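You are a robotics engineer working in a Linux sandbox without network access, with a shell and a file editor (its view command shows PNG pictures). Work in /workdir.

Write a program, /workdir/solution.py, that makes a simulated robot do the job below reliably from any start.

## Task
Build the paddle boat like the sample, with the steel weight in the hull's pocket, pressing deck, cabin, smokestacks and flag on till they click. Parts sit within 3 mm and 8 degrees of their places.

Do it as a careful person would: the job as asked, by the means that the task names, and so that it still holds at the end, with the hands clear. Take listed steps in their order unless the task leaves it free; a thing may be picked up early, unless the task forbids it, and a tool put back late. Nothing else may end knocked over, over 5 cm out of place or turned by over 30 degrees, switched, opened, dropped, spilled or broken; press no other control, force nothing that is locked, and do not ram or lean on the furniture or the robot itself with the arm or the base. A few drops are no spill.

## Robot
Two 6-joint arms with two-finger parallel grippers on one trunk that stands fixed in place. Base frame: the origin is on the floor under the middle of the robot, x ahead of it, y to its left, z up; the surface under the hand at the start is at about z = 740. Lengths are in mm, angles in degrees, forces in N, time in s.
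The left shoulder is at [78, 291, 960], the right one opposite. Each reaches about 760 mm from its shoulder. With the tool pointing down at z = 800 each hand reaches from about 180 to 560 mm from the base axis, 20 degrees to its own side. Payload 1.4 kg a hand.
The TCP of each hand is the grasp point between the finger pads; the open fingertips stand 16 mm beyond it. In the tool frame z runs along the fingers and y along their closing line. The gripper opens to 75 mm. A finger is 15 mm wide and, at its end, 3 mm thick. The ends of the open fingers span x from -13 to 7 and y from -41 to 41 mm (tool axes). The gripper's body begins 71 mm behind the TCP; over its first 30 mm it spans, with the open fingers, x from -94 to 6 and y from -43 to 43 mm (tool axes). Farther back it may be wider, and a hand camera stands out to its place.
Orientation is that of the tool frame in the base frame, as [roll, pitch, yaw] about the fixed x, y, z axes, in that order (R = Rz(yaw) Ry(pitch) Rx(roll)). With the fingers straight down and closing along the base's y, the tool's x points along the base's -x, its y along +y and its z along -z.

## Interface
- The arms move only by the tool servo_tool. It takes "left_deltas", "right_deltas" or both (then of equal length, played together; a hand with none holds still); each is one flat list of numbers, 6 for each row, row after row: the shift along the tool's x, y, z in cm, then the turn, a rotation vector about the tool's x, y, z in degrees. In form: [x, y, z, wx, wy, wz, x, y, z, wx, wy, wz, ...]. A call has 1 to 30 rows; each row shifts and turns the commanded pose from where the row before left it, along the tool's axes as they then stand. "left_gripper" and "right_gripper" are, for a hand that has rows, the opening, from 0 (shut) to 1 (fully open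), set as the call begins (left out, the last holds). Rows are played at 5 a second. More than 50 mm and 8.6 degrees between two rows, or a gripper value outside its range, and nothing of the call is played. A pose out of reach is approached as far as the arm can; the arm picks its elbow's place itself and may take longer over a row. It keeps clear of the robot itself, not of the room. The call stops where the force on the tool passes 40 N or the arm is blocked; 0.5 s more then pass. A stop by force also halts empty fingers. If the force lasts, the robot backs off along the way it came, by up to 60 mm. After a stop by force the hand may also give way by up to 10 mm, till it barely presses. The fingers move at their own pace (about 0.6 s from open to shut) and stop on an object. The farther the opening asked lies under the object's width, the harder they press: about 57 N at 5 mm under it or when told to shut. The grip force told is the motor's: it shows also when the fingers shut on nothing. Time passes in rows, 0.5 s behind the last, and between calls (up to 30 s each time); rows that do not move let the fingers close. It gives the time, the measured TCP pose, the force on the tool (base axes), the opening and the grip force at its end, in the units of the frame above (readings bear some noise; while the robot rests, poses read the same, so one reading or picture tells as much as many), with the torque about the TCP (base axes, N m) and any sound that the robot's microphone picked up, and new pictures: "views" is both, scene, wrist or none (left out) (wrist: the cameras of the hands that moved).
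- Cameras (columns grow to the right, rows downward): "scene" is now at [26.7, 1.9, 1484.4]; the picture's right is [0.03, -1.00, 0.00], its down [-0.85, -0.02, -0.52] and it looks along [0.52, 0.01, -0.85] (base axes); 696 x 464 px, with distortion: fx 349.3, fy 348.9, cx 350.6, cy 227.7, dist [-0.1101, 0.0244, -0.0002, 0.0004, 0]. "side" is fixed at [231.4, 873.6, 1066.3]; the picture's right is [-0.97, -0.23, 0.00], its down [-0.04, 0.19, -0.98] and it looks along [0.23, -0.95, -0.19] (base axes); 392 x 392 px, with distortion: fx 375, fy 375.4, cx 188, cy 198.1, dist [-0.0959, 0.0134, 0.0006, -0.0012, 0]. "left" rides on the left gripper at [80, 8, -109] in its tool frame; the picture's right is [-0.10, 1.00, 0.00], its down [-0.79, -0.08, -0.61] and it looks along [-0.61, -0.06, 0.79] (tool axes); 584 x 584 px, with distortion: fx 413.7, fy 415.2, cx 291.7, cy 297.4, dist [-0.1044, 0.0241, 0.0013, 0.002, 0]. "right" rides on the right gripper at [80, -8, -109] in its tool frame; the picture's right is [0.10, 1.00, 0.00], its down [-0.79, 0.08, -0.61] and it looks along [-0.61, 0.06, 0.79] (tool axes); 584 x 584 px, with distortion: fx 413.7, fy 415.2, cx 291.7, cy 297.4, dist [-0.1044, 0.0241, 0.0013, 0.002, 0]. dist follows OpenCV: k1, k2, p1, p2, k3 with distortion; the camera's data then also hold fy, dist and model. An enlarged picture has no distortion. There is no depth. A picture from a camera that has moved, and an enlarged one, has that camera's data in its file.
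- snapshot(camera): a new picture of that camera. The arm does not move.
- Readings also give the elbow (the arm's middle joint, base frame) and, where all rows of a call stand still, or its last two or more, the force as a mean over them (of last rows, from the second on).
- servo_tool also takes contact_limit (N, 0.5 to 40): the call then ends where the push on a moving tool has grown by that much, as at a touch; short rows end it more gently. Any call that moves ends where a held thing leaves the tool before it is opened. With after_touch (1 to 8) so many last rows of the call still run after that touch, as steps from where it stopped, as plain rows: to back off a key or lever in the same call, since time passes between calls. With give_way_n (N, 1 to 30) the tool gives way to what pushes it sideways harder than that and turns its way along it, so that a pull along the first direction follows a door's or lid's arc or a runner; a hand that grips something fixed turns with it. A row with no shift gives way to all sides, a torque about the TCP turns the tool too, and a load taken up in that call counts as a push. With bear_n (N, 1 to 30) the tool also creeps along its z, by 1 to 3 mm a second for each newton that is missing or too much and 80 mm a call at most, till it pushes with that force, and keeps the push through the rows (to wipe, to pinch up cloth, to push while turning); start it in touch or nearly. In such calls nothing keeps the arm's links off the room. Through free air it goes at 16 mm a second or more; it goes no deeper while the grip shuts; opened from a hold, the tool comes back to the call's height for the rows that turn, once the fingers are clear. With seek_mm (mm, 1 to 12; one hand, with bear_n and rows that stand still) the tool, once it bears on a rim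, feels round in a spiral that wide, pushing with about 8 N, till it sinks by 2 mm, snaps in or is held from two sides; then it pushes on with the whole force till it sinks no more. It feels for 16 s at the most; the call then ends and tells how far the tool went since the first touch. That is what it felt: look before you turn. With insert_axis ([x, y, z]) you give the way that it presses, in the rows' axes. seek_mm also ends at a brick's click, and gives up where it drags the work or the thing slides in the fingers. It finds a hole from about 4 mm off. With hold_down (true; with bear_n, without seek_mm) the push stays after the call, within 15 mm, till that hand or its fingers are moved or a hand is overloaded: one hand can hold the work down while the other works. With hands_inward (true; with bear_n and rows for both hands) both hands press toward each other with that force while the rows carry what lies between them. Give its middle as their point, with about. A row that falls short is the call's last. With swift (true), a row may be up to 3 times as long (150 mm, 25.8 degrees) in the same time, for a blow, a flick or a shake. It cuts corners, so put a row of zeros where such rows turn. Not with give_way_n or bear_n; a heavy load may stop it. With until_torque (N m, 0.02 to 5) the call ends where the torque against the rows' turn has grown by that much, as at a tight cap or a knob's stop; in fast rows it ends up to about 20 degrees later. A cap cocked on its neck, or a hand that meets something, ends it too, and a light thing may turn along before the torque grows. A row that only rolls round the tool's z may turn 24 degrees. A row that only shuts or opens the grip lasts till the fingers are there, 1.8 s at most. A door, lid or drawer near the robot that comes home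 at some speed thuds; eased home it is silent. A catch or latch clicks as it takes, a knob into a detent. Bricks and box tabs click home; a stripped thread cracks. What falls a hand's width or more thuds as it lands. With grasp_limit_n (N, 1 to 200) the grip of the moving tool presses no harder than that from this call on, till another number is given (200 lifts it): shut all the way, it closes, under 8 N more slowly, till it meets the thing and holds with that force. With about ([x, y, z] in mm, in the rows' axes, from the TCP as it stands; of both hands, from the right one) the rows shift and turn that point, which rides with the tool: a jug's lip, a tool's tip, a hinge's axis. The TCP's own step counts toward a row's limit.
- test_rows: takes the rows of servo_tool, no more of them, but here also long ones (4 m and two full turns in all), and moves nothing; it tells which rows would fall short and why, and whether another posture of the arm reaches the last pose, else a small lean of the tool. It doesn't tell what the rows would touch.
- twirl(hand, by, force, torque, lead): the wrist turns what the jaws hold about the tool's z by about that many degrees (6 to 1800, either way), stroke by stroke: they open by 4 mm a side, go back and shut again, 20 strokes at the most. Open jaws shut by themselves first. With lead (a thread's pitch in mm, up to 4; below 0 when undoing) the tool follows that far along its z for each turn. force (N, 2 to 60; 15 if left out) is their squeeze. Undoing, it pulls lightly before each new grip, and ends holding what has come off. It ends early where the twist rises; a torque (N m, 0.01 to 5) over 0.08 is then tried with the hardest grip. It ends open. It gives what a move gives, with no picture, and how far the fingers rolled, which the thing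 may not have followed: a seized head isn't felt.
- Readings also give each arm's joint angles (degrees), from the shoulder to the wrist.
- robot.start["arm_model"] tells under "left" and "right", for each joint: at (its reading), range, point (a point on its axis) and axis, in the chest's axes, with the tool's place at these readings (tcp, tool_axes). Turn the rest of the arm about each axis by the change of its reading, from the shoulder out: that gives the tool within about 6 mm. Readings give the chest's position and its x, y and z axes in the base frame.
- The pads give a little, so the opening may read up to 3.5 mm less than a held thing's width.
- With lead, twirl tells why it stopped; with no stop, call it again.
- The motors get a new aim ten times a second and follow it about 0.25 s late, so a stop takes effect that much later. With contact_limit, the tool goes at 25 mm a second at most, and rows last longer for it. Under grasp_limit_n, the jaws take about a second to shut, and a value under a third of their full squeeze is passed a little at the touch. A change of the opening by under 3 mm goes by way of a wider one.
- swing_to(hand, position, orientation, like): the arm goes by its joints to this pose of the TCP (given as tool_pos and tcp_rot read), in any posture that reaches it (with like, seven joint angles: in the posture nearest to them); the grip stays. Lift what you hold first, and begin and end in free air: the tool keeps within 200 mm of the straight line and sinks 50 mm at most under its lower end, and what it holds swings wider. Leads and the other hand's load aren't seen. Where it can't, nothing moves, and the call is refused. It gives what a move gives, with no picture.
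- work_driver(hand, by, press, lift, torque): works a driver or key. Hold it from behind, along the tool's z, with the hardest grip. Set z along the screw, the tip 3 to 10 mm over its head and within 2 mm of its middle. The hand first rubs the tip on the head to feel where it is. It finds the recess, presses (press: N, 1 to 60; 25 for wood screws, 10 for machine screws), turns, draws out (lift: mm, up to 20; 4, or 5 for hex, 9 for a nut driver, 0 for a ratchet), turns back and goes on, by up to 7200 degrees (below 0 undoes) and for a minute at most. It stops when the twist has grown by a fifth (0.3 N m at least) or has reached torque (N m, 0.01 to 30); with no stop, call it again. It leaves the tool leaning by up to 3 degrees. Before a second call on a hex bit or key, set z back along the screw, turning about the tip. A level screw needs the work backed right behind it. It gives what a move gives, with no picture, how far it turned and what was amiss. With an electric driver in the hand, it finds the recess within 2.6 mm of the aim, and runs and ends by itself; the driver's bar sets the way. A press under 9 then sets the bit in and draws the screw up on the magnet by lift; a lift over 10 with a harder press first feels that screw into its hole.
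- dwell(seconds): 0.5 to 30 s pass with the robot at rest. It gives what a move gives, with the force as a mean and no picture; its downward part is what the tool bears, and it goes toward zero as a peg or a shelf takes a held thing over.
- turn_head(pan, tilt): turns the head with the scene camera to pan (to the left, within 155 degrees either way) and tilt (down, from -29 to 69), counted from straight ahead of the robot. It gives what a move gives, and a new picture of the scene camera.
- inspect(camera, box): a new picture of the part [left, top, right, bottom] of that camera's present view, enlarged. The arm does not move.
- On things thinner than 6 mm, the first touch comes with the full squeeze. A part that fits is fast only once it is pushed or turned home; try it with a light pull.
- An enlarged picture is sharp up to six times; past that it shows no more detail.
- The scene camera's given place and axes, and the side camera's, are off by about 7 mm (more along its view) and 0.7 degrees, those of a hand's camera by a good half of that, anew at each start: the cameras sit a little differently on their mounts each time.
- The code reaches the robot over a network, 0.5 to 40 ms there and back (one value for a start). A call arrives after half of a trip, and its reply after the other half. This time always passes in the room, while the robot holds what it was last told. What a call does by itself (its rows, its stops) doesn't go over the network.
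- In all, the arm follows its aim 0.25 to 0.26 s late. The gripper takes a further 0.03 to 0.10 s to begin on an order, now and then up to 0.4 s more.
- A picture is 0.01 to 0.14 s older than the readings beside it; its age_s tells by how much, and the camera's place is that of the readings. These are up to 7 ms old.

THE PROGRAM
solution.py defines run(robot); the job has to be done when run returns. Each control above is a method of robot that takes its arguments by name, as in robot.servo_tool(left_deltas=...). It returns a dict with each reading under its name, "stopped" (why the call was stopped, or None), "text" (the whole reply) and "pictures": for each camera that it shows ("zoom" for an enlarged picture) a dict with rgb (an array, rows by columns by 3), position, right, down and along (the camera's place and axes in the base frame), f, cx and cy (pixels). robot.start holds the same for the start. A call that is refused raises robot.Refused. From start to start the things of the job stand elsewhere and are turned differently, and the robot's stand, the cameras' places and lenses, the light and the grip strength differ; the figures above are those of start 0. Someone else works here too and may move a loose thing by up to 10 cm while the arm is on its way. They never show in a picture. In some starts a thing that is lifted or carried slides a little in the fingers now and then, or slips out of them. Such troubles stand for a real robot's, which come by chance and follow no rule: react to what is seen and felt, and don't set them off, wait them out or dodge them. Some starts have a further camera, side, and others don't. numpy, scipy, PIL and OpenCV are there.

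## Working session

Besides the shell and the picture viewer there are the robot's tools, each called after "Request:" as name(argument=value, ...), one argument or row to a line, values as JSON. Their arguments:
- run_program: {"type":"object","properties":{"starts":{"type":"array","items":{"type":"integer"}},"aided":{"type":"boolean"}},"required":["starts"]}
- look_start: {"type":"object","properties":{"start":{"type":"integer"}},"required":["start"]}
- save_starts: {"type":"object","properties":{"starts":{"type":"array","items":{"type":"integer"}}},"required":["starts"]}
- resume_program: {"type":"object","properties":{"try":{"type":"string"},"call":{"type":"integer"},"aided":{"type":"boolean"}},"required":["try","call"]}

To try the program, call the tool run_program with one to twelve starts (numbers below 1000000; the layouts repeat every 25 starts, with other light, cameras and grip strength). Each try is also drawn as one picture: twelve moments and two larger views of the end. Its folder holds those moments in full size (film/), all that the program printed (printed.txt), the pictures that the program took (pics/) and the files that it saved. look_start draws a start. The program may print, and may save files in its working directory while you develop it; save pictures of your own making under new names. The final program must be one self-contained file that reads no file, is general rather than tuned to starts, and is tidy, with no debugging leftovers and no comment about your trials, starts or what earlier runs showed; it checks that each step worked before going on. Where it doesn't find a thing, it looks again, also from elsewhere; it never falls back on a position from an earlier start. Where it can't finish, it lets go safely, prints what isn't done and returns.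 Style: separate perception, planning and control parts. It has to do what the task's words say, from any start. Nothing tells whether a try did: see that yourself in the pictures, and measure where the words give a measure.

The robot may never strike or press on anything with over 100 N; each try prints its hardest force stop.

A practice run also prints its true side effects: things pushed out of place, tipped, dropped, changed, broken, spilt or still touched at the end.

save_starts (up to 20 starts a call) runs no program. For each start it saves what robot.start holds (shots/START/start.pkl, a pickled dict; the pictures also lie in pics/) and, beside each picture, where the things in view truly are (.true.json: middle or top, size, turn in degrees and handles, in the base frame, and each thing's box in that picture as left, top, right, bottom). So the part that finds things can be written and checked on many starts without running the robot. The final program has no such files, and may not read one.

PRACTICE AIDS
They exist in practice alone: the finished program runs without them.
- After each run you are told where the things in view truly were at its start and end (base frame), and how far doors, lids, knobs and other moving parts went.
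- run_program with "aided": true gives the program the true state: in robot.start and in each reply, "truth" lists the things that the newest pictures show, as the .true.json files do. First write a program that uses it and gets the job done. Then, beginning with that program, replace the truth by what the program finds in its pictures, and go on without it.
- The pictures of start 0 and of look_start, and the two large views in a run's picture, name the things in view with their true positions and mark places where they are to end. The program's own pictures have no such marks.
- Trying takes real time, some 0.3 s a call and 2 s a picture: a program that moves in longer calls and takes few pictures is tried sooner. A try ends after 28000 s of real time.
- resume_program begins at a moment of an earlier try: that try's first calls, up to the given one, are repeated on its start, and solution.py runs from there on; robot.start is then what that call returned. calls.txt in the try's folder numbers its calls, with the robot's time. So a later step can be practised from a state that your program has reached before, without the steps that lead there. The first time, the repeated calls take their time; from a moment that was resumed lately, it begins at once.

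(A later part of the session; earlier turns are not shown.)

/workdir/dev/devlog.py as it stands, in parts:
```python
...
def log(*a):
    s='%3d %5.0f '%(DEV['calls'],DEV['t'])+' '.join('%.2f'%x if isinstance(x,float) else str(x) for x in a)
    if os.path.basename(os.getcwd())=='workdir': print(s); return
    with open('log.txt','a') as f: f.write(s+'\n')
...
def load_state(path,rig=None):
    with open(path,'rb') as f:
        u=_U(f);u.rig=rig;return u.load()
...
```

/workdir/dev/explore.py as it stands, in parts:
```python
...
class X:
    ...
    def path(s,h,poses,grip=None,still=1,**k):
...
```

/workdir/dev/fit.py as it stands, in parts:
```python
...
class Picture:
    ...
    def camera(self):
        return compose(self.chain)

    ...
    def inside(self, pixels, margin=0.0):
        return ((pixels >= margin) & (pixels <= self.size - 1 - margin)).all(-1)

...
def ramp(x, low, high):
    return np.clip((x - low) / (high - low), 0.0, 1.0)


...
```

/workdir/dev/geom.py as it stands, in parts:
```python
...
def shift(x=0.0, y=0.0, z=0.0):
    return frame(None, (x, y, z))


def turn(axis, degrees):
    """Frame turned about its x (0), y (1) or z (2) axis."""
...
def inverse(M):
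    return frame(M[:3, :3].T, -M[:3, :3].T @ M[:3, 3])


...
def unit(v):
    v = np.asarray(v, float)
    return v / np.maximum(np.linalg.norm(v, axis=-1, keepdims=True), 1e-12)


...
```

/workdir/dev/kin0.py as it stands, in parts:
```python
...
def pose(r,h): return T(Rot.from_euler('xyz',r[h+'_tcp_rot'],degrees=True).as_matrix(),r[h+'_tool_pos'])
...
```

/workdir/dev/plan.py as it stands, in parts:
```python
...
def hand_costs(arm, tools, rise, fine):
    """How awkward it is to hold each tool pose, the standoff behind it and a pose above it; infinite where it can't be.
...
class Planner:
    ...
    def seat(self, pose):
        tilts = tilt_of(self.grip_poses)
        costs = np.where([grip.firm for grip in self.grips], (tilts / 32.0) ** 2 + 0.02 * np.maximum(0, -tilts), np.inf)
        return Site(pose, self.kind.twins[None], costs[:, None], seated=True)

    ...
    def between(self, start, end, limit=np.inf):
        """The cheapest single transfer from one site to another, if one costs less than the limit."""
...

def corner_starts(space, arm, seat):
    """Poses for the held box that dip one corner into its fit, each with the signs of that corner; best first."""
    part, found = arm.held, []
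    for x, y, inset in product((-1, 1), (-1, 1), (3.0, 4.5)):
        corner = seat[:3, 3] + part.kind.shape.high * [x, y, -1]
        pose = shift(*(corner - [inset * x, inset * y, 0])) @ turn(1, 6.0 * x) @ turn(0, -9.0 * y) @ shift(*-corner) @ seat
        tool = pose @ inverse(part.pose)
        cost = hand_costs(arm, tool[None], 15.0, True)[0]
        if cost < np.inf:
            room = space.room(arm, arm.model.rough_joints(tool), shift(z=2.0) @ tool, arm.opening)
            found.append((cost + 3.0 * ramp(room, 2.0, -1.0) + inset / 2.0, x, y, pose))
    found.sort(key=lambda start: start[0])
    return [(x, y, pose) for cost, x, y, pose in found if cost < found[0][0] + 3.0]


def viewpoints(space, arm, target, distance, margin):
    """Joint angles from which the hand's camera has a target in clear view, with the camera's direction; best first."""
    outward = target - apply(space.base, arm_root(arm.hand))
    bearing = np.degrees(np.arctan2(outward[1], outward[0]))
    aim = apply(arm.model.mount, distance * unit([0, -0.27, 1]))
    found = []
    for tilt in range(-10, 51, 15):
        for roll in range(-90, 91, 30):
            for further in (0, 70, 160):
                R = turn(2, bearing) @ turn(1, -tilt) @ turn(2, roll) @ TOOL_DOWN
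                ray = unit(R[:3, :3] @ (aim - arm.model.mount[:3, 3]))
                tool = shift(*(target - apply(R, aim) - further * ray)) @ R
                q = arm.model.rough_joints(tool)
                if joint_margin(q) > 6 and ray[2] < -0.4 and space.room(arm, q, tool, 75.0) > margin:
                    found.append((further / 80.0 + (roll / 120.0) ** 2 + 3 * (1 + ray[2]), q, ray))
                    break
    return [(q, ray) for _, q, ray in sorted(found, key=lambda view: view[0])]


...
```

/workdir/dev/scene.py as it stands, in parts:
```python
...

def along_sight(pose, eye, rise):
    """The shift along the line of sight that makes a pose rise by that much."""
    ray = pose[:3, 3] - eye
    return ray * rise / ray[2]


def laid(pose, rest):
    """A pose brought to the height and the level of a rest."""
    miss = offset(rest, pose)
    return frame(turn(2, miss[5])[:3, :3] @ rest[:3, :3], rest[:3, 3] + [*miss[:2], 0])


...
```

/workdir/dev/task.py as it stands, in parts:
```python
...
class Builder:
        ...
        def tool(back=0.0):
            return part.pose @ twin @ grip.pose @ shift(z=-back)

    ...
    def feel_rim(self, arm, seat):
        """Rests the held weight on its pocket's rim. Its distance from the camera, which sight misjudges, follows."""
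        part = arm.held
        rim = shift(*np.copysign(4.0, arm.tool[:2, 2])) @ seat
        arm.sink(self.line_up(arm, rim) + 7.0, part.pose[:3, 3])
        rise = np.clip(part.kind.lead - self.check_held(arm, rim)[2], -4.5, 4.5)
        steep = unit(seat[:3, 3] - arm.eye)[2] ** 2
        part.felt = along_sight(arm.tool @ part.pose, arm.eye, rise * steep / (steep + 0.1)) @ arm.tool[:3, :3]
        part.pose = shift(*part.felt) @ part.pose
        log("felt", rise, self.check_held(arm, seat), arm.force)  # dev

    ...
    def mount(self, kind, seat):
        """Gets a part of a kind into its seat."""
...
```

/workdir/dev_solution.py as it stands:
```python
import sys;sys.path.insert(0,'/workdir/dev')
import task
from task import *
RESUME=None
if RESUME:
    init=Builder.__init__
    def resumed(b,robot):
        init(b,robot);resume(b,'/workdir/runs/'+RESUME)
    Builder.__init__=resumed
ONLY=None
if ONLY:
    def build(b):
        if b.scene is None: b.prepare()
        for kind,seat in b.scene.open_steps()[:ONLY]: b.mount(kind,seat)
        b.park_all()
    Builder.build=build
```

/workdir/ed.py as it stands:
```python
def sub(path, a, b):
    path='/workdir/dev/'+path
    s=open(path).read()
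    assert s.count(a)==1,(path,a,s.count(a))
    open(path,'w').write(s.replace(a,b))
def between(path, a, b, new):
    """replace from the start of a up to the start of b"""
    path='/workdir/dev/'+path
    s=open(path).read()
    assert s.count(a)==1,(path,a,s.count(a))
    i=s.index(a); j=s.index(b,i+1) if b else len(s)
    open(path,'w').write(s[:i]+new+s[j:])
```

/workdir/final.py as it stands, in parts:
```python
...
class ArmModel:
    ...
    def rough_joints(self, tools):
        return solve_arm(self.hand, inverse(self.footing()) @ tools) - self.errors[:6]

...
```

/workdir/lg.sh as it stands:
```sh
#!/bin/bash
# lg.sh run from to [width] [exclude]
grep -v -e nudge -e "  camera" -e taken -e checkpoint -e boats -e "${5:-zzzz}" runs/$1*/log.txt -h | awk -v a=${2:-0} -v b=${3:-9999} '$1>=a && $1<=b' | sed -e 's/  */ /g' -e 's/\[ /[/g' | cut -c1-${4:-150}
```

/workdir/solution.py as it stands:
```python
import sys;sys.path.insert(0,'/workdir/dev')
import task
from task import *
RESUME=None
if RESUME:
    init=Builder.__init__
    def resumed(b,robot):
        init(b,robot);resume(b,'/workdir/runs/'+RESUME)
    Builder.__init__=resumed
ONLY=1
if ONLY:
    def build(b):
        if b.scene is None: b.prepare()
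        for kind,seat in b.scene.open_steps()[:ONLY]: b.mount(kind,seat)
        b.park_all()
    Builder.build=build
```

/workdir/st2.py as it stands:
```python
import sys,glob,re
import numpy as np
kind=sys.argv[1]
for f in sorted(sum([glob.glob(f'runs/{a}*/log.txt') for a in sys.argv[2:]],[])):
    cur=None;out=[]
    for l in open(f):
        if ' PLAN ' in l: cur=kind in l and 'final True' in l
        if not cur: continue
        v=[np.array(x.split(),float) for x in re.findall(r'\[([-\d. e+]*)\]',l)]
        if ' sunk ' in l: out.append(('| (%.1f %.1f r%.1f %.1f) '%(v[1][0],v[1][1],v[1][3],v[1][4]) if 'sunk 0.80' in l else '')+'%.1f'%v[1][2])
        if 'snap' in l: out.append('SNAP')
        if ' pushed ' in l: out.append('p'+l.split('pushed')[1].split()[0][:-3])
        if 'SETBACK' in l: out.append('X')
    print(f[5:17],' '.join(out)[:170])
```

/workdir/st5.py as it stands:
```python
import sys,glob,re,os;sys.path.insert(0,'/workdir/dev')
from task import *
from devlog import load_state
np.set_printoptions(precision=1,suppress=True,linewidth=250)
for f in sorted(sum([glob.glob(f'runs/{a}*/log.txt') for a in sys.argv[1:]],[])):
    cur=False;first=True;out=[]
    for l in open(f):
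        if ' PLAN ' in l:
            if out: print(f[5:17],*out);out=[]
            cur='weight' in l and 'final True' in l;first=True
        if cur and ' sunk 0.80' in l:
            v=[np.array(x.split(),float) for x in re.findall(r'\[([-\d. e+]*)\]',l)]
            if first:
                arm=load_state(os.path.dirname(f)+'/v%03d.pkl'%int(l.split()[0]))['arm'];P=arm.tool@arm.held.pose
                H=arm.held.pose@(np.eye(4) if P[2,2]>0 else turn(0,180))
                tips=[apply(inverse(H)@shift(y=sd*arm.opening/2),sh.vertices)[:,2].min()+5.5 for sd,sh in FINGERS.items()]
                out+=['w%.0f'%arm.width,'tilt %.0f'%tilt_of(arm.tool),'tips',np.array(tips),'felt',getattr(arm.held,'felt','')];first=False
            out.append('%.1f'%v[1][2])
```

Request:
run_program(
  starts=[215,217,216,201,202,117,222,221],
)

```text
start 215: the program ran to its end; ended at 128 s after 74 calls; force stops 0; side effects: none; picture: runs/033_start215/film.png
truly, at the start (base frame, mm): steel weight middle [655.0, -16.0, 757.0], turned -38.0 degrees; paddle wheel axle middle [487.0, -193.0, 770.0], turned -11.0 degrees; orange life ring middle [218.0, -553.0, 757.0], turned 1.0 degrees; white deck middle [702.0, -275.0, 764.0], turned 52.0 degrees; yellow cabin middle [735.0, -105.0, 768.0], turned -13.0 degrees; red smokestack middle [243.0, -412.0, 765.0], turned 89.0 degrees; red smokestack middle [395.0, -247.0, 765.0], turned 28.0 degrees; green flag middle [341.0, -304.0, 775.0], turned 28.0 degrees; blue hull middle [482.0, -331.0, 766.0], turned -135.0 degrees; boat work board middle [472.0, -331.0, 750.0], turned -135.0 degrees; sample boat middle [355.0, -557.0, 793.0], turned -135.0 degrees
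truly, at the end (base frame, mm): steel weight middle [495.0, -319.0, 761.0], turned -134.0 degrees; paddle wheel axle middle [484.0, -193.0, 770.0], turned -11.0 degrees; orange life ring middle [218.0, -553.0, 757.0], turned 1.0 degrees; white deck middle [702.0, -275.0, 764.0], turned 53.0 degrees; yellow cabin middle [735.0, -105.0, 768.0], turned -13.0 degrees; red smokestack middle [243.0, -412.0, 765.0], turned 89.0 degrees; red smokestack middle [395.0, -247.0, 765.0], turned 28.0 degrees; green flag middle [341.0, -304.0, 775.0], turned 28.0 degrees
Not done: paddle wheel axle, deck, life ring, cabin, smokestack, smokestack, flag.

start 217: the program ran to its end; ended at 283 s after 177 calls; force stops 0; side effects: none; picture: runs/033_start217/film.png
truly, at the start (base frame, mm): steel weight middle [497.0, 50.0, 757.0], turned 36.0 degrees; paddle wheel axle middle [552.0, 264.0, 770.0], turned 65.0 degrees; orange life ring middle [541.0, -199.0, 757.0], turned 75.0 degrees; white deck middle [695.0, 236.0, 764.0], turned -93.0 degrees; yellow cabin middle [478.0, 163.0, 765.0], turned 64.0 degrees; red smokestack middle [526.0, -317.0, 765.0], turned 63.0 degrees; red smokestack middle [617.0, -120.0, 765.0], turned -125.0 degrees; green flag middle [587.0, -312.0, 775.0], turned 30.0 degrees; blue hull middle [625.0, 6.0, 766.0], turned -90.0 degrees; boat work board middle [618.0, 0.0, 750.0], turned -90.0 degrees; sample boat middle [695.0, -243.0, 793.0], turned -90.0 degrees
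truly, at the end (base frame, mm): steel weight middle [624.0, 27.0, 761.0], turned 91.0 degrees; paddle wheel axle middle [553.0, 267.0, 770.0], turned 65.0 degrees; orange life ring middle [541.0, -199.0, 757.0], turned 75.0 degrees; white deck middle [695.0, 236.0, 764.0], turned -93.0 degrees; yellow cabin middle [477.0, 163.0, 764.0], turned 64.0 degrees; red smokestack middle [526.0, -317.0, 765.0], turned 63.0 degrees; red smokestack middle [617.0, -120.0, 765.0], turned -125.0 degrees; green flag middle [587.0, -312.0, 775.0], turned 30.0 degrees
Setback: the steel weight does not go in.
Not done: paddle wheel axle, deck, life ring, cabin, smokestack, smokestack, flag.

start 216: the program ran to its end; ended at 133 s after 77 calls; force stops 0; side effects: none; picture: runs/033_start216/film.png
truly, at the start (base frame, mm): steel weight middle [421.0, 13.0, 749.0], turned -105.0 degrees; paddle wheel axle middle [478.0, 60.0, 770.0], turned 179.0 degrees; orange life ring middle [504.0, -60.0, 757.0], turned 13.0 degrees; white deck middle [659.0, 97.0, 764.0], turned -83.0 degrees; yellow cabin middle [472.0, 309.0, 768.0], turned 173.0 degrees; red smokestack middle [462.0, -337.0, 765.0], turned 108.0 degrees; red smokestack middle [464.0, -250.0, 765.0], turned 77.0 degrees; green flag middle [540.0, -205.0, 775.0], turned -164.0 degrees; blue hull middle [575.0, -44.0, 766.0], turned -90.0 degrees; red pennant middle [470.0, 395.0, 782.0], turned -90.0 degrees; boat work board middle [568.0, -50.0, 750.0], turned -90.0 degrees; yellow hopper middle [540.0, 398.0, 773.0], turned -90.0 degrees; door middle [-150.0, -572.0, 999.0], turned to 0.0 degrees (shut 0.0, open 100.0); red pennant middle [470.0, 458.0, 782.0], turned -90.0 degrees
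truly, at the end (base frame, mm): steel weight middle [574.0, -26.0, 761.0], turned -90.0 degrees; paddle wheel axle middle [507.0, 114.0, 770.0], turned 62.0 degrees; orange life ring middle [504.0, -60.0, 757.0], turned 13.0 degrees; white deck middle [659.0, 97.0, 764.0], turned -83.0 degrees; yellow cabin middle [472.0, 309.0, 768.0], turned 173.0 degrees; red smokestack middle [462.0, -337.0, 765.0], turned 108.0 degrees; red smokestack middle [464.0, -250.0, 765.0], turned 77.0 degrees; green flag middle [540.0, -205.0, 775.0], turned -164.0 degrees
truly, parts that move: door turns from 0 (shut) to 100 (open) degrees: 0 at the start, 0 to 0 on the way, 0 at the end
Not done: paddle wheel axle, deck, life ring, cabin, smokestack, smokestack, flag.

start 201: the program ran to its end; ended at 102 s after 65 calls; force stops 0; side effects: none; picture: runs/033_start201/film.png
truly, at the start (base frame, mm): steel weight middle [377.0, 96.0, 753.0], turned 144.0 degrees; paddle wheel axle middle [674.0, -35.0, 758.0], turned -7.0 degrees; orange life ring middle [459.0, -395.0, 757.0], turned 172.0 degrees; white deck middle [595.0, 136.0, 764.0], turned -93.0 degrees; yellow cabin middle [669.0, 171.0, 756.0], turned -80.0 degrees; red smokestack middle [419.0, -117.0, 765.0], turned 36.0 degrees; red smokestack middle [422.0, -294.0, 765.0], turned -95.0 degrees; green flag middle [365.0, -217.0, 763.0], turned -41.0 degrees; blue hull middle [525.0, -94.0, 766.0], turned -90.0 degrees; boat work board middle [518.0, -100.0, 750.0], turned -90.0 degrees; sample boat middle [595.0, -343.0, 793.0], turned -90.0 degrees; red pennant middle [420.0, 345.0, 782.0], turned -90.0 degrees; yellow hopper middle [490.0, 348.0, 773.0], turned -90.0 degrees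; red pennant middle [420.0, 408.0, 782.0], turned -90.0 degrees
truly, at the end (base frame, mm): steel weight middle [524.0, -73.0, 761.0], turned 90.0 degrees; paddle wheel axle middle [674.0, -35.0, 758.0], turned -7.0 degrees; orange life ring middle [459.0, -395.0, 757.0], turned 172.0 degrees; white deck middle [595.0, 136.0, 764.0], turned -93.0 degrees; yellow cabin middle [669.0, 171.0, 756.0], turned -80.0 degrees; red smokestack middle [419.0, -117.0, 765.0], turned 36.0 degrees; red smokestack middle [422.0, -294.0, 765.0], turned -95.0 degrees; green flag middle [365.0, -217.0, 763.0], turned -41.0 degrees; red pennant middle [420.0, 345.0, 782.0], turned -90.0 degrees; red pennant middle [420.0, 408.0, 782.0], turned -90.0 degrees; yellow hopper middle [490.0, 348.0, 773.0], turned -90.0 degrees
Not done: paddle wheel axle, deck, life ring, cabin, smokestack, smokestack, flag.

start 202: the program ran to its end; ended at 138 s after 77 calls; force stops 0; side effects: none; picture: runs/033_start202/film.png
truly, at the start (base frame, mm): steel weight middle [600.0, -260.0, 753.0], turned 109.0 degrees; paddle wheel axle middle [568.0, 59.0, 765.0], turned -157.0 degrees; orange life ring middle [282.0, -250.0, 757.0], turned 170.0 degrees; white deck middle [599.0, -168.0, 764.0], turned -41.0 degrees; yellow cabin middle [475.0, -351.0, 768.0], turned 30.0 degrees; red smokestack middle [353.0, -228.0, 765.0], turned 155.0 degrees; red smokestack middle [181.0, -471.0, 765.0], turned 65.0 degrees; green flag middle [409.0, -367.0, 775.0], turned 149.0 degrees; sample boat middle [284.0, -487.0, 793.0], turned -135.0 degrees; blue hull middle [411.0, -260.0, 766.0], turned -135.0 degrees; boat work board middle [401.0, -260.0, 750.0], turned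 -135.0 degrees
truly, at the end (base frame, mm): steel weight middle [423.0, -247.0, 761.0], turned -135.0 degrees; paddle wheel axle middle [568.0, 59.0, 765.0], turned -157.0 degrees; orange life ring middle [282.0, -250.0, 757.0], turned 170.0 degrees; white deck middle [599.0, -168.0, 764.0], turned -41.0 degrees; yellow cabin middle [475.0, -351.0, 768.0], turned 30.0 degrees; red smokestack middle [353.0, -228.0, 765.0], turned 155.0 degrees; red smokestack middle [181.0, -471.0, 765.0], turned 65.0 degrees; green flag middle [409.0, -367.0, 775.0], turned 149.0 degrees; sample boat middle [284.0, -487.0, 793.0], turned -135.0 degrees; blue hull middle [410.0, -260.0, 766.0], turned -135.0 degrees
Not done: paddle wheel axle, deck, life ring, cabin, smokestack, smokestack, flag.

start 117: the program ran to its end; ended at 111 s after 62 calls; force stops 0; side effects: none; picture: runs/033_start117/film.png
truly, at the start (base frame, mm): steel weight middle [497.0, 50.0, 757.0], turned 36.0 degrees; paddle wheel axle middle [552.0, 264.0, 770.0], turned 65.0 degrees; orange life ring middle [541.0, -199.0, 757.0], turned 75.0 degrees; white deck middle [695.0, 236.0, 764.0], turned -93.0 degrees; yellow cabin middle [478.0, 163.0, 765.0], turned 64.0 degrees; red smokestack middle [526.0, -317.0, 765.0], turned 63.0 degrees; red smokestack middle [617.0, -120.0, 765.0], turned -125.0 degrees; green flag middle [587.0, -312.0, 775.0], turned 30.0 degrees; red pennant middle [520.0, 445.0, 782.0], turned -90.0 degrees; red pennant middle [520.0, 508.0, 782.0], turned -90.0 degrees; purple pail middle [522.0, 582.0, 766.0], turned -90.0 degrees; yellow hopper middle [590.0, 448.0, 773.0], turned -90.0 degrees; green sieve middle [582.0, 543.0, 760.0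], turned -90.0 degrees; white catch pan middle [530.0, 655.0, 760.0], turned -2.0 degrees; sample boat middle [695.0, -243.0, 793.0], turned -90.0 degrees; boat work board middle [618.0, 0.0, 750.0], turned -90.0 degrees
truly, at the end (base frame, mm): steel weight middle [624.0, 27.0, 761.0], turned 90.0 degrees; paddle wheel axle middle [553.0, 267.0, 770.0], turned 65.0 degrees; orange life ring middle [541.0, -199.0, 757.0], turned 75.0 degrees; white deck middle [695.0, 236.0, 764.0], turned -93.0 degrees; yellow cabin middle [478.0, 163.0, 765.0], turned 64.0 degrees; red smokestack middle [526.0, -317.0, 765.0], turned 63.0 degrees; red smokestack middle [617.0, -120.0, 765.0], turned -125.0 degrees; green flag middle [587.0, -312.0, 775.0], turned 30.0 degrees
Not done: paddle wheel axle, deck, life ring, cabin, smokestack, smokestack, flag.

start 222: the program ran to its end; ended at 146 s after 84 calls; force stops 0; side effects: none; picture: runs/033_start222/film.png
truly, at the start (base frame, mm): steel weight middle [510.0, 233.0, 757.0], turned -130.0 degrees; paddle wheel axle middle [542.0, 396.0, 770.0], turned -105.0 degrees; orange life ring middle [525.0, -171.0, 757.0], turned 2.0 degrees; white deck middle [731.0, 332.0, 764.0], turned -53.0 degrees; yellow cabin middle [735.0, 152.0, 768.0], turned 145.0 degrees; red smokestack middle [464.0, -160.0, 753.0], turned 155.0 degrees; red smokestack middle [553.0, -315.0, 765.0], turned 65.0 degrees; green flag middle [470.0, -63.0, 763.0], turned 171.0 degrees; red pennant middle [520.0, 495.0, 782.0], turned -90.0 degrees; red pennant middle [520.0, 558.0, 782.0], turned -90.0 degrees; yellow hopper middle [590.0, 498.0, 773.0], turned -90.0 degrees; green sieve middle [582.0, 593.0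, 760.0], turned -90.0 degrees; white catch pan middle [530.0, 705.0, 760.0], turned -2.0 degrees
truly, at the end (base frame, mm): steel weight middle [624.0, 77.0, 761.0], turned -90.0 degrees; paddle wheel axle middle [541.0, 393.0, 770.0], turned -105.0 degrees; orange life ring middle [525.0, -171.0, 757.0], turned 2.0 degrees; white deck middle [731.0, 332.0, 764.0], turned -53.0 degrees; yellow cabin middle [735.0, 152.0, 768.0], turned 145.0 degrees; red smokestack middle [464.0, -160.0, 753.0], turned 155.0 degrees; red smokestack middle [553.0, -315.0, 765.0], turned 65.0 degrees; green flag middle [470.0, -63.0, 763.0], turned 171.0 degrees
Not done: paddle wheel axle, deck, life ring, cabin, smokestack, smokestack, flag.

start 221: the program ran to its end; ended at 114 s after 60 calls; force stops 0; side effects: none; picture: runs/033_start221/film.png
truly, at the start (base frame, mm): steel weight middle [637.0, 73.0, 757.0], turned 40.0 degrees; paddle wheel axle middle [475.0, 41.0, 770.0], turned 170.0 degrees; orange life ring middle [569.0, -277.0, 757.0], turned -19.0 degrees; white deck middle [622.0, 159.0, 764.0], turned -160.0 degrees; yellow cabin middle [455.0, 236.0, 768.0], turned 46.0 degrees; red smokestack middle [488.0, -39.0, 765.0], turned -113.0 degrees; red smokestack middle [476.0, -164.0, 765.0], turned 123.0 degrees; green flag middle [481.0, -339.0, 775.0], turned 52.0 degrees; red pennant middle [470.0, 458.0, 782.0], turned -90.0 degrees; red pennant middle [470.0, 395.0, 782.0], turned -90.0 degrees; purple pail middle [472.0, 532.0, 766.0], turned -90.0 degrees; boat work board middle [568.0, -50.0, 750.0], turned -90.0 degrees; blue hull middle [575.0, -44.0, 766.0], turned -90.0 degrees; white catch pan middle [480.0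, 605.0, 760.0], turned -2.0 degrees; yellow hopper middle [540.0, 398.0, 773.0], turned -90.0 degrees; green sieve middle [532.0, 493.0, 760.0], turned -90.0 degrees
truly, at the end (base frame, mm): steel weight middle [574.0, -24.0, 761.0], turned 90.0 degrees; paddle wheel axle middle [478.0, 41.0, 770.0], turned 170.0 degrees; orange life ring middle [569.0, -277.0, 757.0], turned -19.0 degrees; white deck middle [622.0, 159.0, 764.0], turned -160.0 degrees; yellow cabin middle [455.0, 236.0, 768.0], turned 46.0 degrees; red smokestack middle [488.0, -39.0, 765.0], turned -113.0 degrees; red smokestack middle [476.0, -164.0, 765.0], turned 123.0 degrees; green flag middle [481.0, -339.0, 775.0], turned 52.0 degrees
Not done: paddle wheel axle, deck, life ring, cabin, smokestack, smokestack, flag.
```

```bash
cd /workdir; python st2.py weight 033; python st5.py 033; ./lg.sh 033_start217 28 80 120 "route\|placed\|settle"
```

```text
033_start117 | (-4.3 5.1 r0.8 -0.1) -0.1
033_start201 | (-1.1 -0.3 r0.2 -0.1) 0.5
033_start202 | (-0.2 -0.4 r0.8 -0.5) -0.1
033_start215 | (-0.4 -0.6 r0.7 -0.3) -0.1
033_start216 | (0.6 0.6 r0.2 0.7) 0.2
033_start217 | (-2.7 0.1 r0.2 0.0) 4.0 | (12.2 -4.7 r0.1 -0.9) 3.7 | (-9.2 1.1 r0.3 1.3) 3.6 | (12.5 -4.7 r0.4 -0.7) 3.6 | (-11.4 2.3 r0.3 1.7) 3.5 | (12.3 -4.5 r0.2 -0.8) 3.6 X | (-1
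033_start221 | (-0.5 3.3 r1.2 -0.3) 0.6
033_start222 | (-10.3 -0.7 r-0.4 0.5) 3.6 | (12.8 -8.1 r-0.6 -0.6) 3.5 | (-0.6 1.8 r0.5 -1.1) 0.1
033_start217 w40 tilt 43 tips [7.2 7.2] felt [-0.5 -0.   0.9] 4.0 3.7 3.6 3.6 3.5 3.6
 30 64 sight steel weight 1.00 [0.8 -0.7 -0.3 0. -0. -0.4] [93.9 83.4]
 32 66 sight steel weight 1.00 [0.1 0. -0.2 -0. -0.1 0.2] [95. 83.4]
 35 70 gripped 38.90 40
 38 76 sight steel weight 0.92 [-0.3 1.3 -0.8 1.7 -0. -0.3] [86.3 93.5]
 40 78 sight steel weight 1.00 [0. 0. 0. 0. 0. 0.] []
 40 78 lined 3.82 [-0.1 0.4 1.2 0.1 -0.4 0. ]
 42 80 sight steel weight 1.00 [0. 0. 0. 0. 0. 0.] []
 43 80 sight steel weight 1.00 [0. 0. 0. 0. 0. 0.] []
 43 80 felt -0.56 [-3.3 5.7 4.2 0. 0.4 -0.1] [-5.9 3.8 2.8]
 48 85 sight steel weight 1.00 [0. 0. 0. 0. 0. 0.] []
 48 85 lined 2.38 [-0.6 0.2 2.6 1.1 0.2 0.4]
 52 96 sight steel weight 1.00 [0. 0. 0. 0. 0. 0.] []
 52 96 sunk 0.80 [-1 -1] [-2.7 0.1 4. 0.2 0. 0.3] [-6.6 4.1 2.2]
 56 101 sight steel weight 1.00 [0. 0. 0. 0. 0. 0.] []
 56 101 lined 0.01 [-0.5 -0.2 5. 0.6 -0.4 -0. ]
 62 106 sight steel weight 1.00 [0. 0. 0. 0. 0. 0.] []
 62 106 lined 2.88 [0.1 0.7 2.1 0.3 -0.3 -0.1]
 66 115 sight steel weight 1.00 [0. 0. 0. 0. 0. 0.] []
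 66 115 sunk 0.80 [1 -1] [12.2 -4.7 3.7 0.1 -0.9 -1.3] [-8.9 6.5 1.8]
 70 120 sight steel weight 1.00 [0. 0. 0. 0. 0. 0.] []
 70 120 lined 3.23 [-1.5 0. 1.8 0.4 -0.5 -0. ]
 74 122 sight steel weight 1.00 [0. 0. 0. 0. 0. 0.] []
 74 122 lined 4.22 [0.6 0.2 0.8 0.4 -0.7 -0.7]
 78 134 sight steel weight 1.00 [0. 0. 0. 0. 0. 0.] []
 78 134 sunk 0.80 [-1 -1] [-9.2 1.1 3.6 0.3 1.3 1.1] [-10.1 5.6 3.1]
```

```bash
cd /workdir; ./lg.sh 033_start117 34 80 120 "route\|settle"; ./lg.sh 033_start221 34 80 120 "route\|settle\|placed"; ls runs/033_start117/o*weight* | tr '\n' ' '
```

```text
 34 68 gripped 38.80 40
 37 74 placed 0.77 False [-0.8 -0.3 0.5 -0. -0.1 -0.1]
 37 74 sight steel weight 1.00 [-0.1 2.8 -0.5 -0. -0.2 0.2] [89.3 80.6]
 40 76 placed 0.77 False [0. -0.8 0.4 -0.4 -0. -0. ]
 40 76 sight steel weight 1.00 [0. 0. 0. 0. 0. 0.] []
 40 76 lined 4.70 [-0.4 -0.9 0.3 -0. 0.1 0.1]
 42 78 placed 0.84 False [-0. 0.2 0.5 0. -0. 0. ]
 42 78 sight steel weight 1.00 [0. 0. 0. 0. 0. 0.] []
 43 78 placed 0.86 False [-0. -0.1 -0. -0. 0. -0. ]
 43 78 sight steel weight 1.00 [0. 0. 0. 0. 0. 0.] []
 43 78 felt -0.12 [4.6 5.7 4.1 0.1 -0.2 -0.1] [-3.2 1.9 2.6]
 48 84 placed 0.87 False [0.6 -0.1 -0.6 0.2 0. 0.1]
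 48 84 sight steel weight 1.00 [-0. 0. 0. 0.5 0.1 -0. ] [94.3 88.9]
 48 84 lined 3.39 [0.6 1.2 1.6 0.1 -0.6 0.4]
 50 85 placed 0.90 False [-0.1 -0.1 0.1 -0. 0. -0.1]
 50 85 sight steel weight 1.00 [-0. 0. -0. 0. -0. -0.] [93.9 93.5]
 50 85 lined 5.16 [-0.1 0. -0.2 -0.1 -0.4 0.3]
 54 96 placed 0.66 False [-0.5 0.6 -0.4 -0.3 -0.1 0. ]
 54 96 sight steel weight 1.00 [0. 0. 0. 0. 0. 0.] []
 54 96 sunk 0.80 [-1 1] [-4.3 5.1 -0.1 0.8 -0.1 0.8] [5.6 -4.2 2.6]
 56 97 placed 0.85 False [-0.1 -0.3 1.2 0.1 0. 0. ]
 56 97 sight steel weight 1.00 [0. 0. 0. 0. 0. 0.] []
 56 97 lowered [-0.4 3.3 -0. 0.6 -0. 0.2] [7.8 -3.9 -2.1]
 57 97 placed 0.84 False [-0. -0. 0.1 -0. 0. 0. ]
 57 97 sight steel weight 1.00 [0. 0. 0. 0. 0. 0.] []
 61 106 placed 0.88 False [0.5 0.5 -0.5 -0.3 -0.2 0. ]
 61 106 sight steel weight 0.99 [0.3 -4.1 0.1 2.4 0.8 0.2] [74.5 90. ]
 61 106 RESULT steel weight [0. -0.6 0. ] 1.55 clicked False
 34 70 gripped 38.80 40
 37 76 sight steel weight 0.91 [0.1 1.6 -0.3 2.2 0.1 -0. ] [87.7 85.5]
 41 80 sight steel weight 1.00 [0. 0. 0. 0. 0. 0.] []
 41 80 lined 3.76 [0.7 0.8 1.2 0.3 -0.5 -0.2]
 43 82 sight steel weight 1.00 [0. 0. 0. 0. 0. 0.] []
 44 82 sight steel weight 1.00 [0. 0. 0. 0. 0. 0.] []
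 44 82 felt -0.88 [-3.6 6.3 4.6 0.2 0.3 0.2] [-2. 0.9 1.7]
 48 87 sight steel weight 1.00 [0. 0. 0. 0. 0. 0.] []
 48 87 lined 4.68 [-0.2 -0.3 0.3 0.9 0.1 0.1]
 52 98 sight steel weight 1.00 [0. 0. 0. 0. 0. 0.] []
 52 98 sunk 0.80 [-1 -1] [-0.5 3.3 0.6 1.2 -0.3 0.6] [-4. 2.6 -0.2]
 54 99 sight steel weight 1.00 [0. 0. 0. 0. 0. 0.] []
 54 99 lowered [-0.4 3.4 0.5 0.9 -0.1 0.5] [-6.2 4. 0.1]
 55 99 sight steel weight 1.00 [0. 0. 0. 0. 0. 0.] []
 59 108 sight steel weight 1.00 [-0. -4. 0. 2.5 0.7 0.2] [90.8 90. 100. ]
 59 108 RESULT steel weight [0.2 -0.3 0. ] 1.76 clicked False
runs/033_start117/o030_steel_weight.jpg runs/033_start117/o032_steel_weight.jpg runs/033_start117/o037_steel_weight.jpg runs/033_start117/o040_steel_weight.jpg runs/033_start117/o042_steel_weight.jpg runs/033_start117/o043_steel_weight.jpg runs/033_start117/o048_steel_weight.jpg runs/033_start117/o050_steel_weight.jpg runs/033_start117/o054_steel_weight.jpg runs/033_start117/o056_steel_weight.jpg runs/033_start117/o057_steel_weight.jpg runs/033_start117/o061_steel_weight.jpg 
```

```bash
cd /workdir; cat > st6.py <<'E'
import sys,glob,re,os;sys.path.insert(0,'/workdir/dev')
from task import *
from devlog import load_state
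np.set_printoptions(precision=1,suppress=True,linewidth=250)
for f in sorted(sum([glob.glob(f'runs/{a}*/log.txt') for a in sys.argv[1:]],[])):
    cur=False;D=os.path.dirname(f)
    for l in open(f):
        if ' PLAN ' in l: cur='weight' in l and 'final True' in l;g=None;stage=0
        if not cur: continue
        if 'gripped' in l: stage=1
        if stage==1 and ' sight ' in l:
            g=load_state(D+'/v%03d.pkl'%int(l.split()[0]))['arm'].held.pose;stage=2
        if stage==2 and ' felt ' in l: rise=float(l.split()[3])
        if stage==2 and ' lowered ' in l:
            stage=3
            v=[np.array(x.split(),float) for x in re.findall(r'\[([-\d. e+]*)\]',l)]
            arm=load_state(D+'/v%03d.pkl'%int(l.split()[0]))['arm'];h=arm.held
            ray=unit(h.pose[:3,3]-arm.model.mount[:3,3]);w=arm.tool[:3,:3]@ray;hz=unit(w[:2])
            d=h.pose[:3,3]-h.felt-g[:3,3];R=arm.tool[:3,:3]
            o=v[0][:3]
            def hv(x): return np.array([x[:2]@hz,x[2]])
            kin=o-R@(h.felt+d);acr=o-R@(h.felt+ray*(d@ray))
            print(f[5:17],'w%.0f el %.0f'%(arm.width,-np.degrees(np.arcsin(w[2]))),'d1 %.1f'%(d@ray),'felt %.1f'%(h.felt@ray),'| now',hv(o),'no felt',hv(o-R@h.felt),'across only',hv(acr),'kin',hv(kin))
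E
python st6.py 030 033
```

```text
030_start202 w18 el 59 d1 2.5 felt 2.6 | now [-0.1  0.1] no felt [-1.5  2.4] across only [-2.8  4.5] kin [-2.2  4.8]
030_start203 w18 el 53 d1 1.1 felt -0.0 | now [ 1.3 -0.1] no felt [ 1.4 -0.1] across only [0.7 0.7] kin [0.3 0.4]
030_start209 w18 el 47 d1 -2.6 felt 3.8 | now [1.2 0.2] no felt [-1.4  3. ] across only [0.4 1.1] kin [0.4 1.1]
030_start211 w18 el 64 d1 4.2 felt 0.3 | now [ 1.1 -0.2] no felt [1. 0.] across only [-0.8  3.8] kin [-1.3  3.5]
030_start212 w40 el 36 d1 2.0 felt 0.7 | now [ 0.7 -0.2] no felt [0.1 0.2] across only [-1.6  1.4] kin [-1.2  1.9]
030_start213 w18 el 43 d1 -0.5 felt 0.3 | now [ 1.5 -0.3] no felt [ 1.3 -0.1] across only [ 1.7 -0.4] kin [ 1.7 -0.4]
030_start214 w18 el 42 d1 2.8 felt 0.7 | now [0.2 0.1] no felt [-0.3  0.6] across only [-2.4  2.5] kin [-2.   2.8]
030_start215 w18 el 55 d1 2.3 felt -1.8 | now [ 1.7 -0.6] no felt [ 2.7 -2.1] across only [ 1.4 -0.1] kin [ 0.4 -0.8]
030_start216 w40 el 30 d1 0.8 felt -0.8 | now [0.7 0.7] no felt [1.4 0.3] across only [0.7 0.7] kin [0.6 0.6]
030_start217 w40 el 20 d1 0.3 felt -0.4 | now [1.7 0.3] no felt [2.1 0.2] across only [1.7 0.3] kin [2. 1.]
030_start218 w18 el 42 d1 -1.5 felt 0.3 | now [ 1.4 -0.1] no felt [1.2 0.1] across only [ 2.3 -0.9] kin [ 2.5 -0.7]
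030_start220 w18 el 34 d1 -0.5 felt 0.7 | now [1.5 0.1] no felt [0.9 0.5] across only [1.4 0.2] kin [ 1.2 -0. ]
033_start117 w40 el 14 d1 2.8 felt 0.2 | now [ 3.3 -0. ] no felt [3.1 0.1] across only [0.3 0.7] kin [0.3 0.6]
033_start201 w18 el 43 d1 -0.7 felt 3.7 | now [1.1 0.4] no felt [-1.6  2.9] across only [-1.1  2.4] kin [-1.3  2.2]
033_start202 w18 el 59 d1 -0.6 felt 0.3 | now [ 0.3 -0.3] no felt [ 0.2 -0.1] across only [ 0.5 -0.6] kin [ 0.8 -0.4]
033_start215 w18 el 53 d1 0.0 felt 0.8 | now [0.6 0.2] no felt [0.2 0.8] across only [0.2 0.9] kin [-0.3  0.5]
033_start216 w40 el 30 d1 0.6 felt 0.2 | now [0.7 0. ] no felt [0.5 0.1] across only [0.1 0.4] kin [-0.1  0.1]
033_start217 w40 el 16 d1 2.4 felt 1.7 | now [4.  0.1] no felt [2.3 0.6] across only [-0.   1.2] kin [0.1 1.6]
033_start221 w40 el 16 d1 1.6 felt 1.6 | now [3.4 0.5] no felt [1.9 0.9] across only [0.3 1.4] kin [0.3 1.3]
033_start222 w40 el 25 d1 1.0 felt 0.2 | now [ 1.8 -0. ] no felt [1.6 0.1] across only [0.7 0.5] kin [0.6 0.3]
```

```bash
cd /workdir; python - <<'E'
from ed import *
between('plan.py','def corner_starts(','def viewpoints(','''def corner_starts(space, arm, seat):
    """Poses for the held box that dip one corner into its fit, each with the signs of that corner; best first.

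    The box tends to be nearer to the camera than it looks, so a corner on that side is set down farther inside."""
    part, view, found = arm.held, unit((seat[:3, 3] - arm.eye) * [1, 1, 0]), []
    for x, y, extra in product((-1, 1), (-1, 1), (0.0, 3.0, 6.0)):
        corner = seat[:3, 3] + part.kind.shape.high * [x, y, -1]
        inward = (3.0 + extra * np.abs(view)) * [-x, -y, 0]
        pose = shift(*(corner + inward)) @ turn(1, 6.0 * x) @ turn(0, -9.0 * y) @ shift(*-corner) @ seat
        tool = pose @ inverse(part.pose)
        cost = hand_costs(arm, tool[None], 15.0, True)[0] + abs(extra - 3.5 * (inward @ view > 0)) / 3.0
        if cost < np.inf:
            room = space.room(arm, arm.model.rough_joints(tool), shift(z=2.0) @ tool, arm.opening)
            found.append((cost + 3.0 * ramp(room, 2.0, -1.0), x, y, pose))
    return [start[1:] for start in sorted(found, key=lambda start: start[0])]


''')
sub('task.py','''        steep = unit(seat[:3, 3] - arm.eye)[2] ** 2
        part.felt = along_sight(arm.tool @ part.pose, arm.eye, rise * steep / (steep + 0.1)) @ arm.tool[:3, :3]
''','''        part.felt = along_sight(arm.tool @ part.pose, arm.eye, rise) @ arm.tool[:3, :3]
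''')
between('scene.py','def along_sight(','def laid(','''def along_sight(pose, eye, rise):
    """The shift along the line of sight that makes a pose rise by that much; straight up where that line is too flat."""
    ray = unit(pose[:3, 3] - eye)
    return rise * np.r_[ray[:2] / ray[2] * ramp(-ray[2], 0.35, 0.6), 1.0]


''')
E
grep -n "along_sight" dev/*.py; sed 's/^ONLY=None/ONLY=1/' dev_solution.py > solution.py; sed -i "s/^RESUME=None/RESUME='033_start217\/c027.pkl'/" solution.py; ls runs/033_start217/c*.pkl runs/033_start222/c*.pkl
```

```text
dev/scene.py:42:def along_sight(pose, eye, rise):
dev/task.py:182:        part.felt = along_sight(arm.tool @ part.pose, arm.eye, rise) @ arm.tool[:3, :3]
dev/task.py:283:            part.pose = shift(*along_sight(part.pose, arm.eye, np.clip(seat[2, 3] - part.pose[2, 3], -3.0, 3.0))) @ part.pose
runs/033_start217/c027.pkl
runs/033_start217/c121.pkl
runs/033_start222/c026.pkl
```

```bash
cd /workdir; python - <<'E'
from ed import *
between('scene.py','def along_sight(','def laid(','''def along_sight(pose, eye, rise):
    """The shift along the line of sight that makes a pose rise by that much."""
    ray = pose[:3, 3] - eye
    return ray * rise / ray[2]


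''')
sub('task.py','''        part.felt = along_sight(arm.tool @ part.pose, arm.eye, rise) @ arm.tool[:3, :3]
''','''        steep = ramp(unit(arm.eye - seat[:3, 3])[2], 0.35, 0.6)
        part.felt = along_sight(arm.tool @ part.pose, arm.eye, rise) * [steep, steep, 1] @ arm.tool[:3, :3]
''')
sub('task.py','''Its distance from the camera, which sight misjudges, follows."""''','''In a steep view, that tells its distance from the camera."""''')
E
```

```text
(no output)
```

Request:
resume_program(
  try="033_start217",
  call=27,
)

```text
start 217: the program ran to its end; ended at 112 s after 33 calls; force stops 0; side effects: none; picture: runs/034_start217/film.png
truly, at the start (base frame, mm): steel weight middle [497.0, 50.0, 757.0], turned 36.0 degrees; paddle wheel axle middle [552.0, 264.0, 770.0], turned 65.0 degrees; orange life ring middle [541.0, -199.0, 757.0], turned 75.0 degrees; white deck middle [695.0, 236.0, 764.0], turned -93.0 degrees; yellow cabin middle [478.0, 163.0, 765.0], turned 64.0 degrees; red smokestack middle [526.0, -317.0, 765.0], turned 63.0 degrees; red smokestack middle [617.0, -120.0, 765.0], turned -125.0 degrees; green flag middle [587.0, -312.0, 775.0], turned 30.0 degrees; blue hull middle [625.0, 6.0, 766.0], turned -90.0 degrees; boat work board middle [618.0, 0.0, 750.0], turned -90.0 degrees; sample boat middle [695.0, -243.0, 793.0], turned -90.0 degrees
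truly, at the end (base frame, mm): steel weight middle [624.0, 27.0, 761.0], turned 90.0 degrees; paddle wheel axle middle [553.0, 267.0, 770.0], turned 65.0 degrees; orange life ring middle [541.0, -199.0, 757.0], turned 75.0 degrees; white deck middle [695.0, 236.0, 764.0], turned -93.0 degrees; yellow cabin middle [478.0, 163.0, 765.0], turned 64.0 degrees; red smokestack middle [526.0, -317.0, 765.0], turned 63.0 degrees; red smokestack middle [617.0, -120.0, 765.0], turned -125.0 degrees; green flag middle [587.0, -312.0, 775.0], turned 30.0 degrees
Not done: paddle wheel axle, deck, life ring, cabin, smokestack, smokestack, flag.
```

```bash
cd /workdir; python st2.py weight 034; sed "s/^RESUME=None/RESUME='030_start217\/c486.pkl'/" dev_solution.py > solution.py
```

```text
034_start217 | (-0.7 1.4 r0.3 0.1) -0.1
```

Request:
resume_program(
  try="030_start217",
  call=486,
)

```text
start 217: the program ran to its end; ended at 766 s after 26 calls; force stops 0; side effects: none; picture: runs/035_start217/film.png
truly, at the start (base frame, mm): steel weight middle [497.0, 50.0, 757.0], turned 36.0 degrees; paddle wheel axle middle [552.0, 264.0, 770.0], turned 65.0 degrees; orange life ring middle [541.0, -199.0, 757.0], turned 75.0 degrees; white deck middle [695.0, 236.0, 764.0], turned -93.0 degrees; yellow cabin middle [478.0, 163.0, 765.0], turned 64.0 degrees; red smokestack middle [526.0, -317.0, 765.0], turned 63.0 degrees; red smokestack middle [617.0, -120.0, 765.0], turned -125.0 degrees; green flag middle [587.0, -312.0, 775.0], turned 30.0 degrees; blue hull middle [625.0, 6.0, 766.0], turned -90.0 degrees; boat work board middle [618.0, 0.0, 750.0], turned -90.0 degrees; sample boat middle [695.0, -243.0, 793.0], turned -90.0 degrees
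truly, at the end (base frame, mm): steel weight middle [624.0, 26.0, 761.0], turned 91.0 degrees; paddle wheel axle middle [624.0, 26.0, 772.0], turned 91.0 degrees; orange life ring middle [624.0, 66.0, 788.0], turned 101.0 degrees; white deck middle [625.0, 7.0, 788.0], turned -90.0 degrees; yellow cabin middle [625.0, 14.0, 799.0], turned 90.0 degrees; red smokestack middle [625.0, -1.0, 821.0], turned 112.0 degrees; red smokestack middle [625.0, 29.0, 821.0], turned -108.0 degrees; green flag middle [625.0, -45.0, 807.0], turned -90.0 degrees
The boat is built.
```

```bash
cd /workdir; ./lg.sh 035_start217 0 999 120 "route\|placed"; cp dev_solution.py solution.py
```

```text
486 0 PLAN paddle wheel axle left 9.84 final True w 36 60.00 52.00 [-18.8 -2.3 19.9] tilt [35.5 35.5]
488 736 sight paddle wheel axle 0.84 [0.1 0.6 -0.8 -0.1 -0. -0.7] [83.7 82.1]
490 742 sight paddle wheel axle 0.97 [0.4 0.4 -0.2 -0. -0. 0. ] [95.9 65.9]
492 743 sight paddle wheel axle 0.97 [0. 0.1 0.1 -0. -0. -0.1] [95.1 64.9]
496 748 settle 3 [0.1 0.3 -0.6 0.7 0.3 0.3]
497 750 gripped 34.30 36
499 751 sight paddle wheel axle 1.00 [0. 0. 0. 0. 0. 0.] []
499 751 lowered [1.1 -0.5 -1.4 -0.4 -0.1 -0.3] [3.1 -1.8 -0.4]
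500 751 sight paddle wheel axle 1.00 [0. 0. 0. 0. 0. 0.] []
504 760 sight paddle wheel axle 0.79 [0.7 -0.1 0.6 -0.6 -0. 0.7] [77.7 75.9 77.9]
504 760 RESULT paddle wheel axle [0.2 -0.4 -1.1] 0.56 clicked False
512 766 head 0.93
512 766 REVIEW paddle wheel axle 0.95 [0.1 -1.3 -0.1]
512 766 REVIEW life ring 0.78 [0.4 -1.1 -0. ]
```

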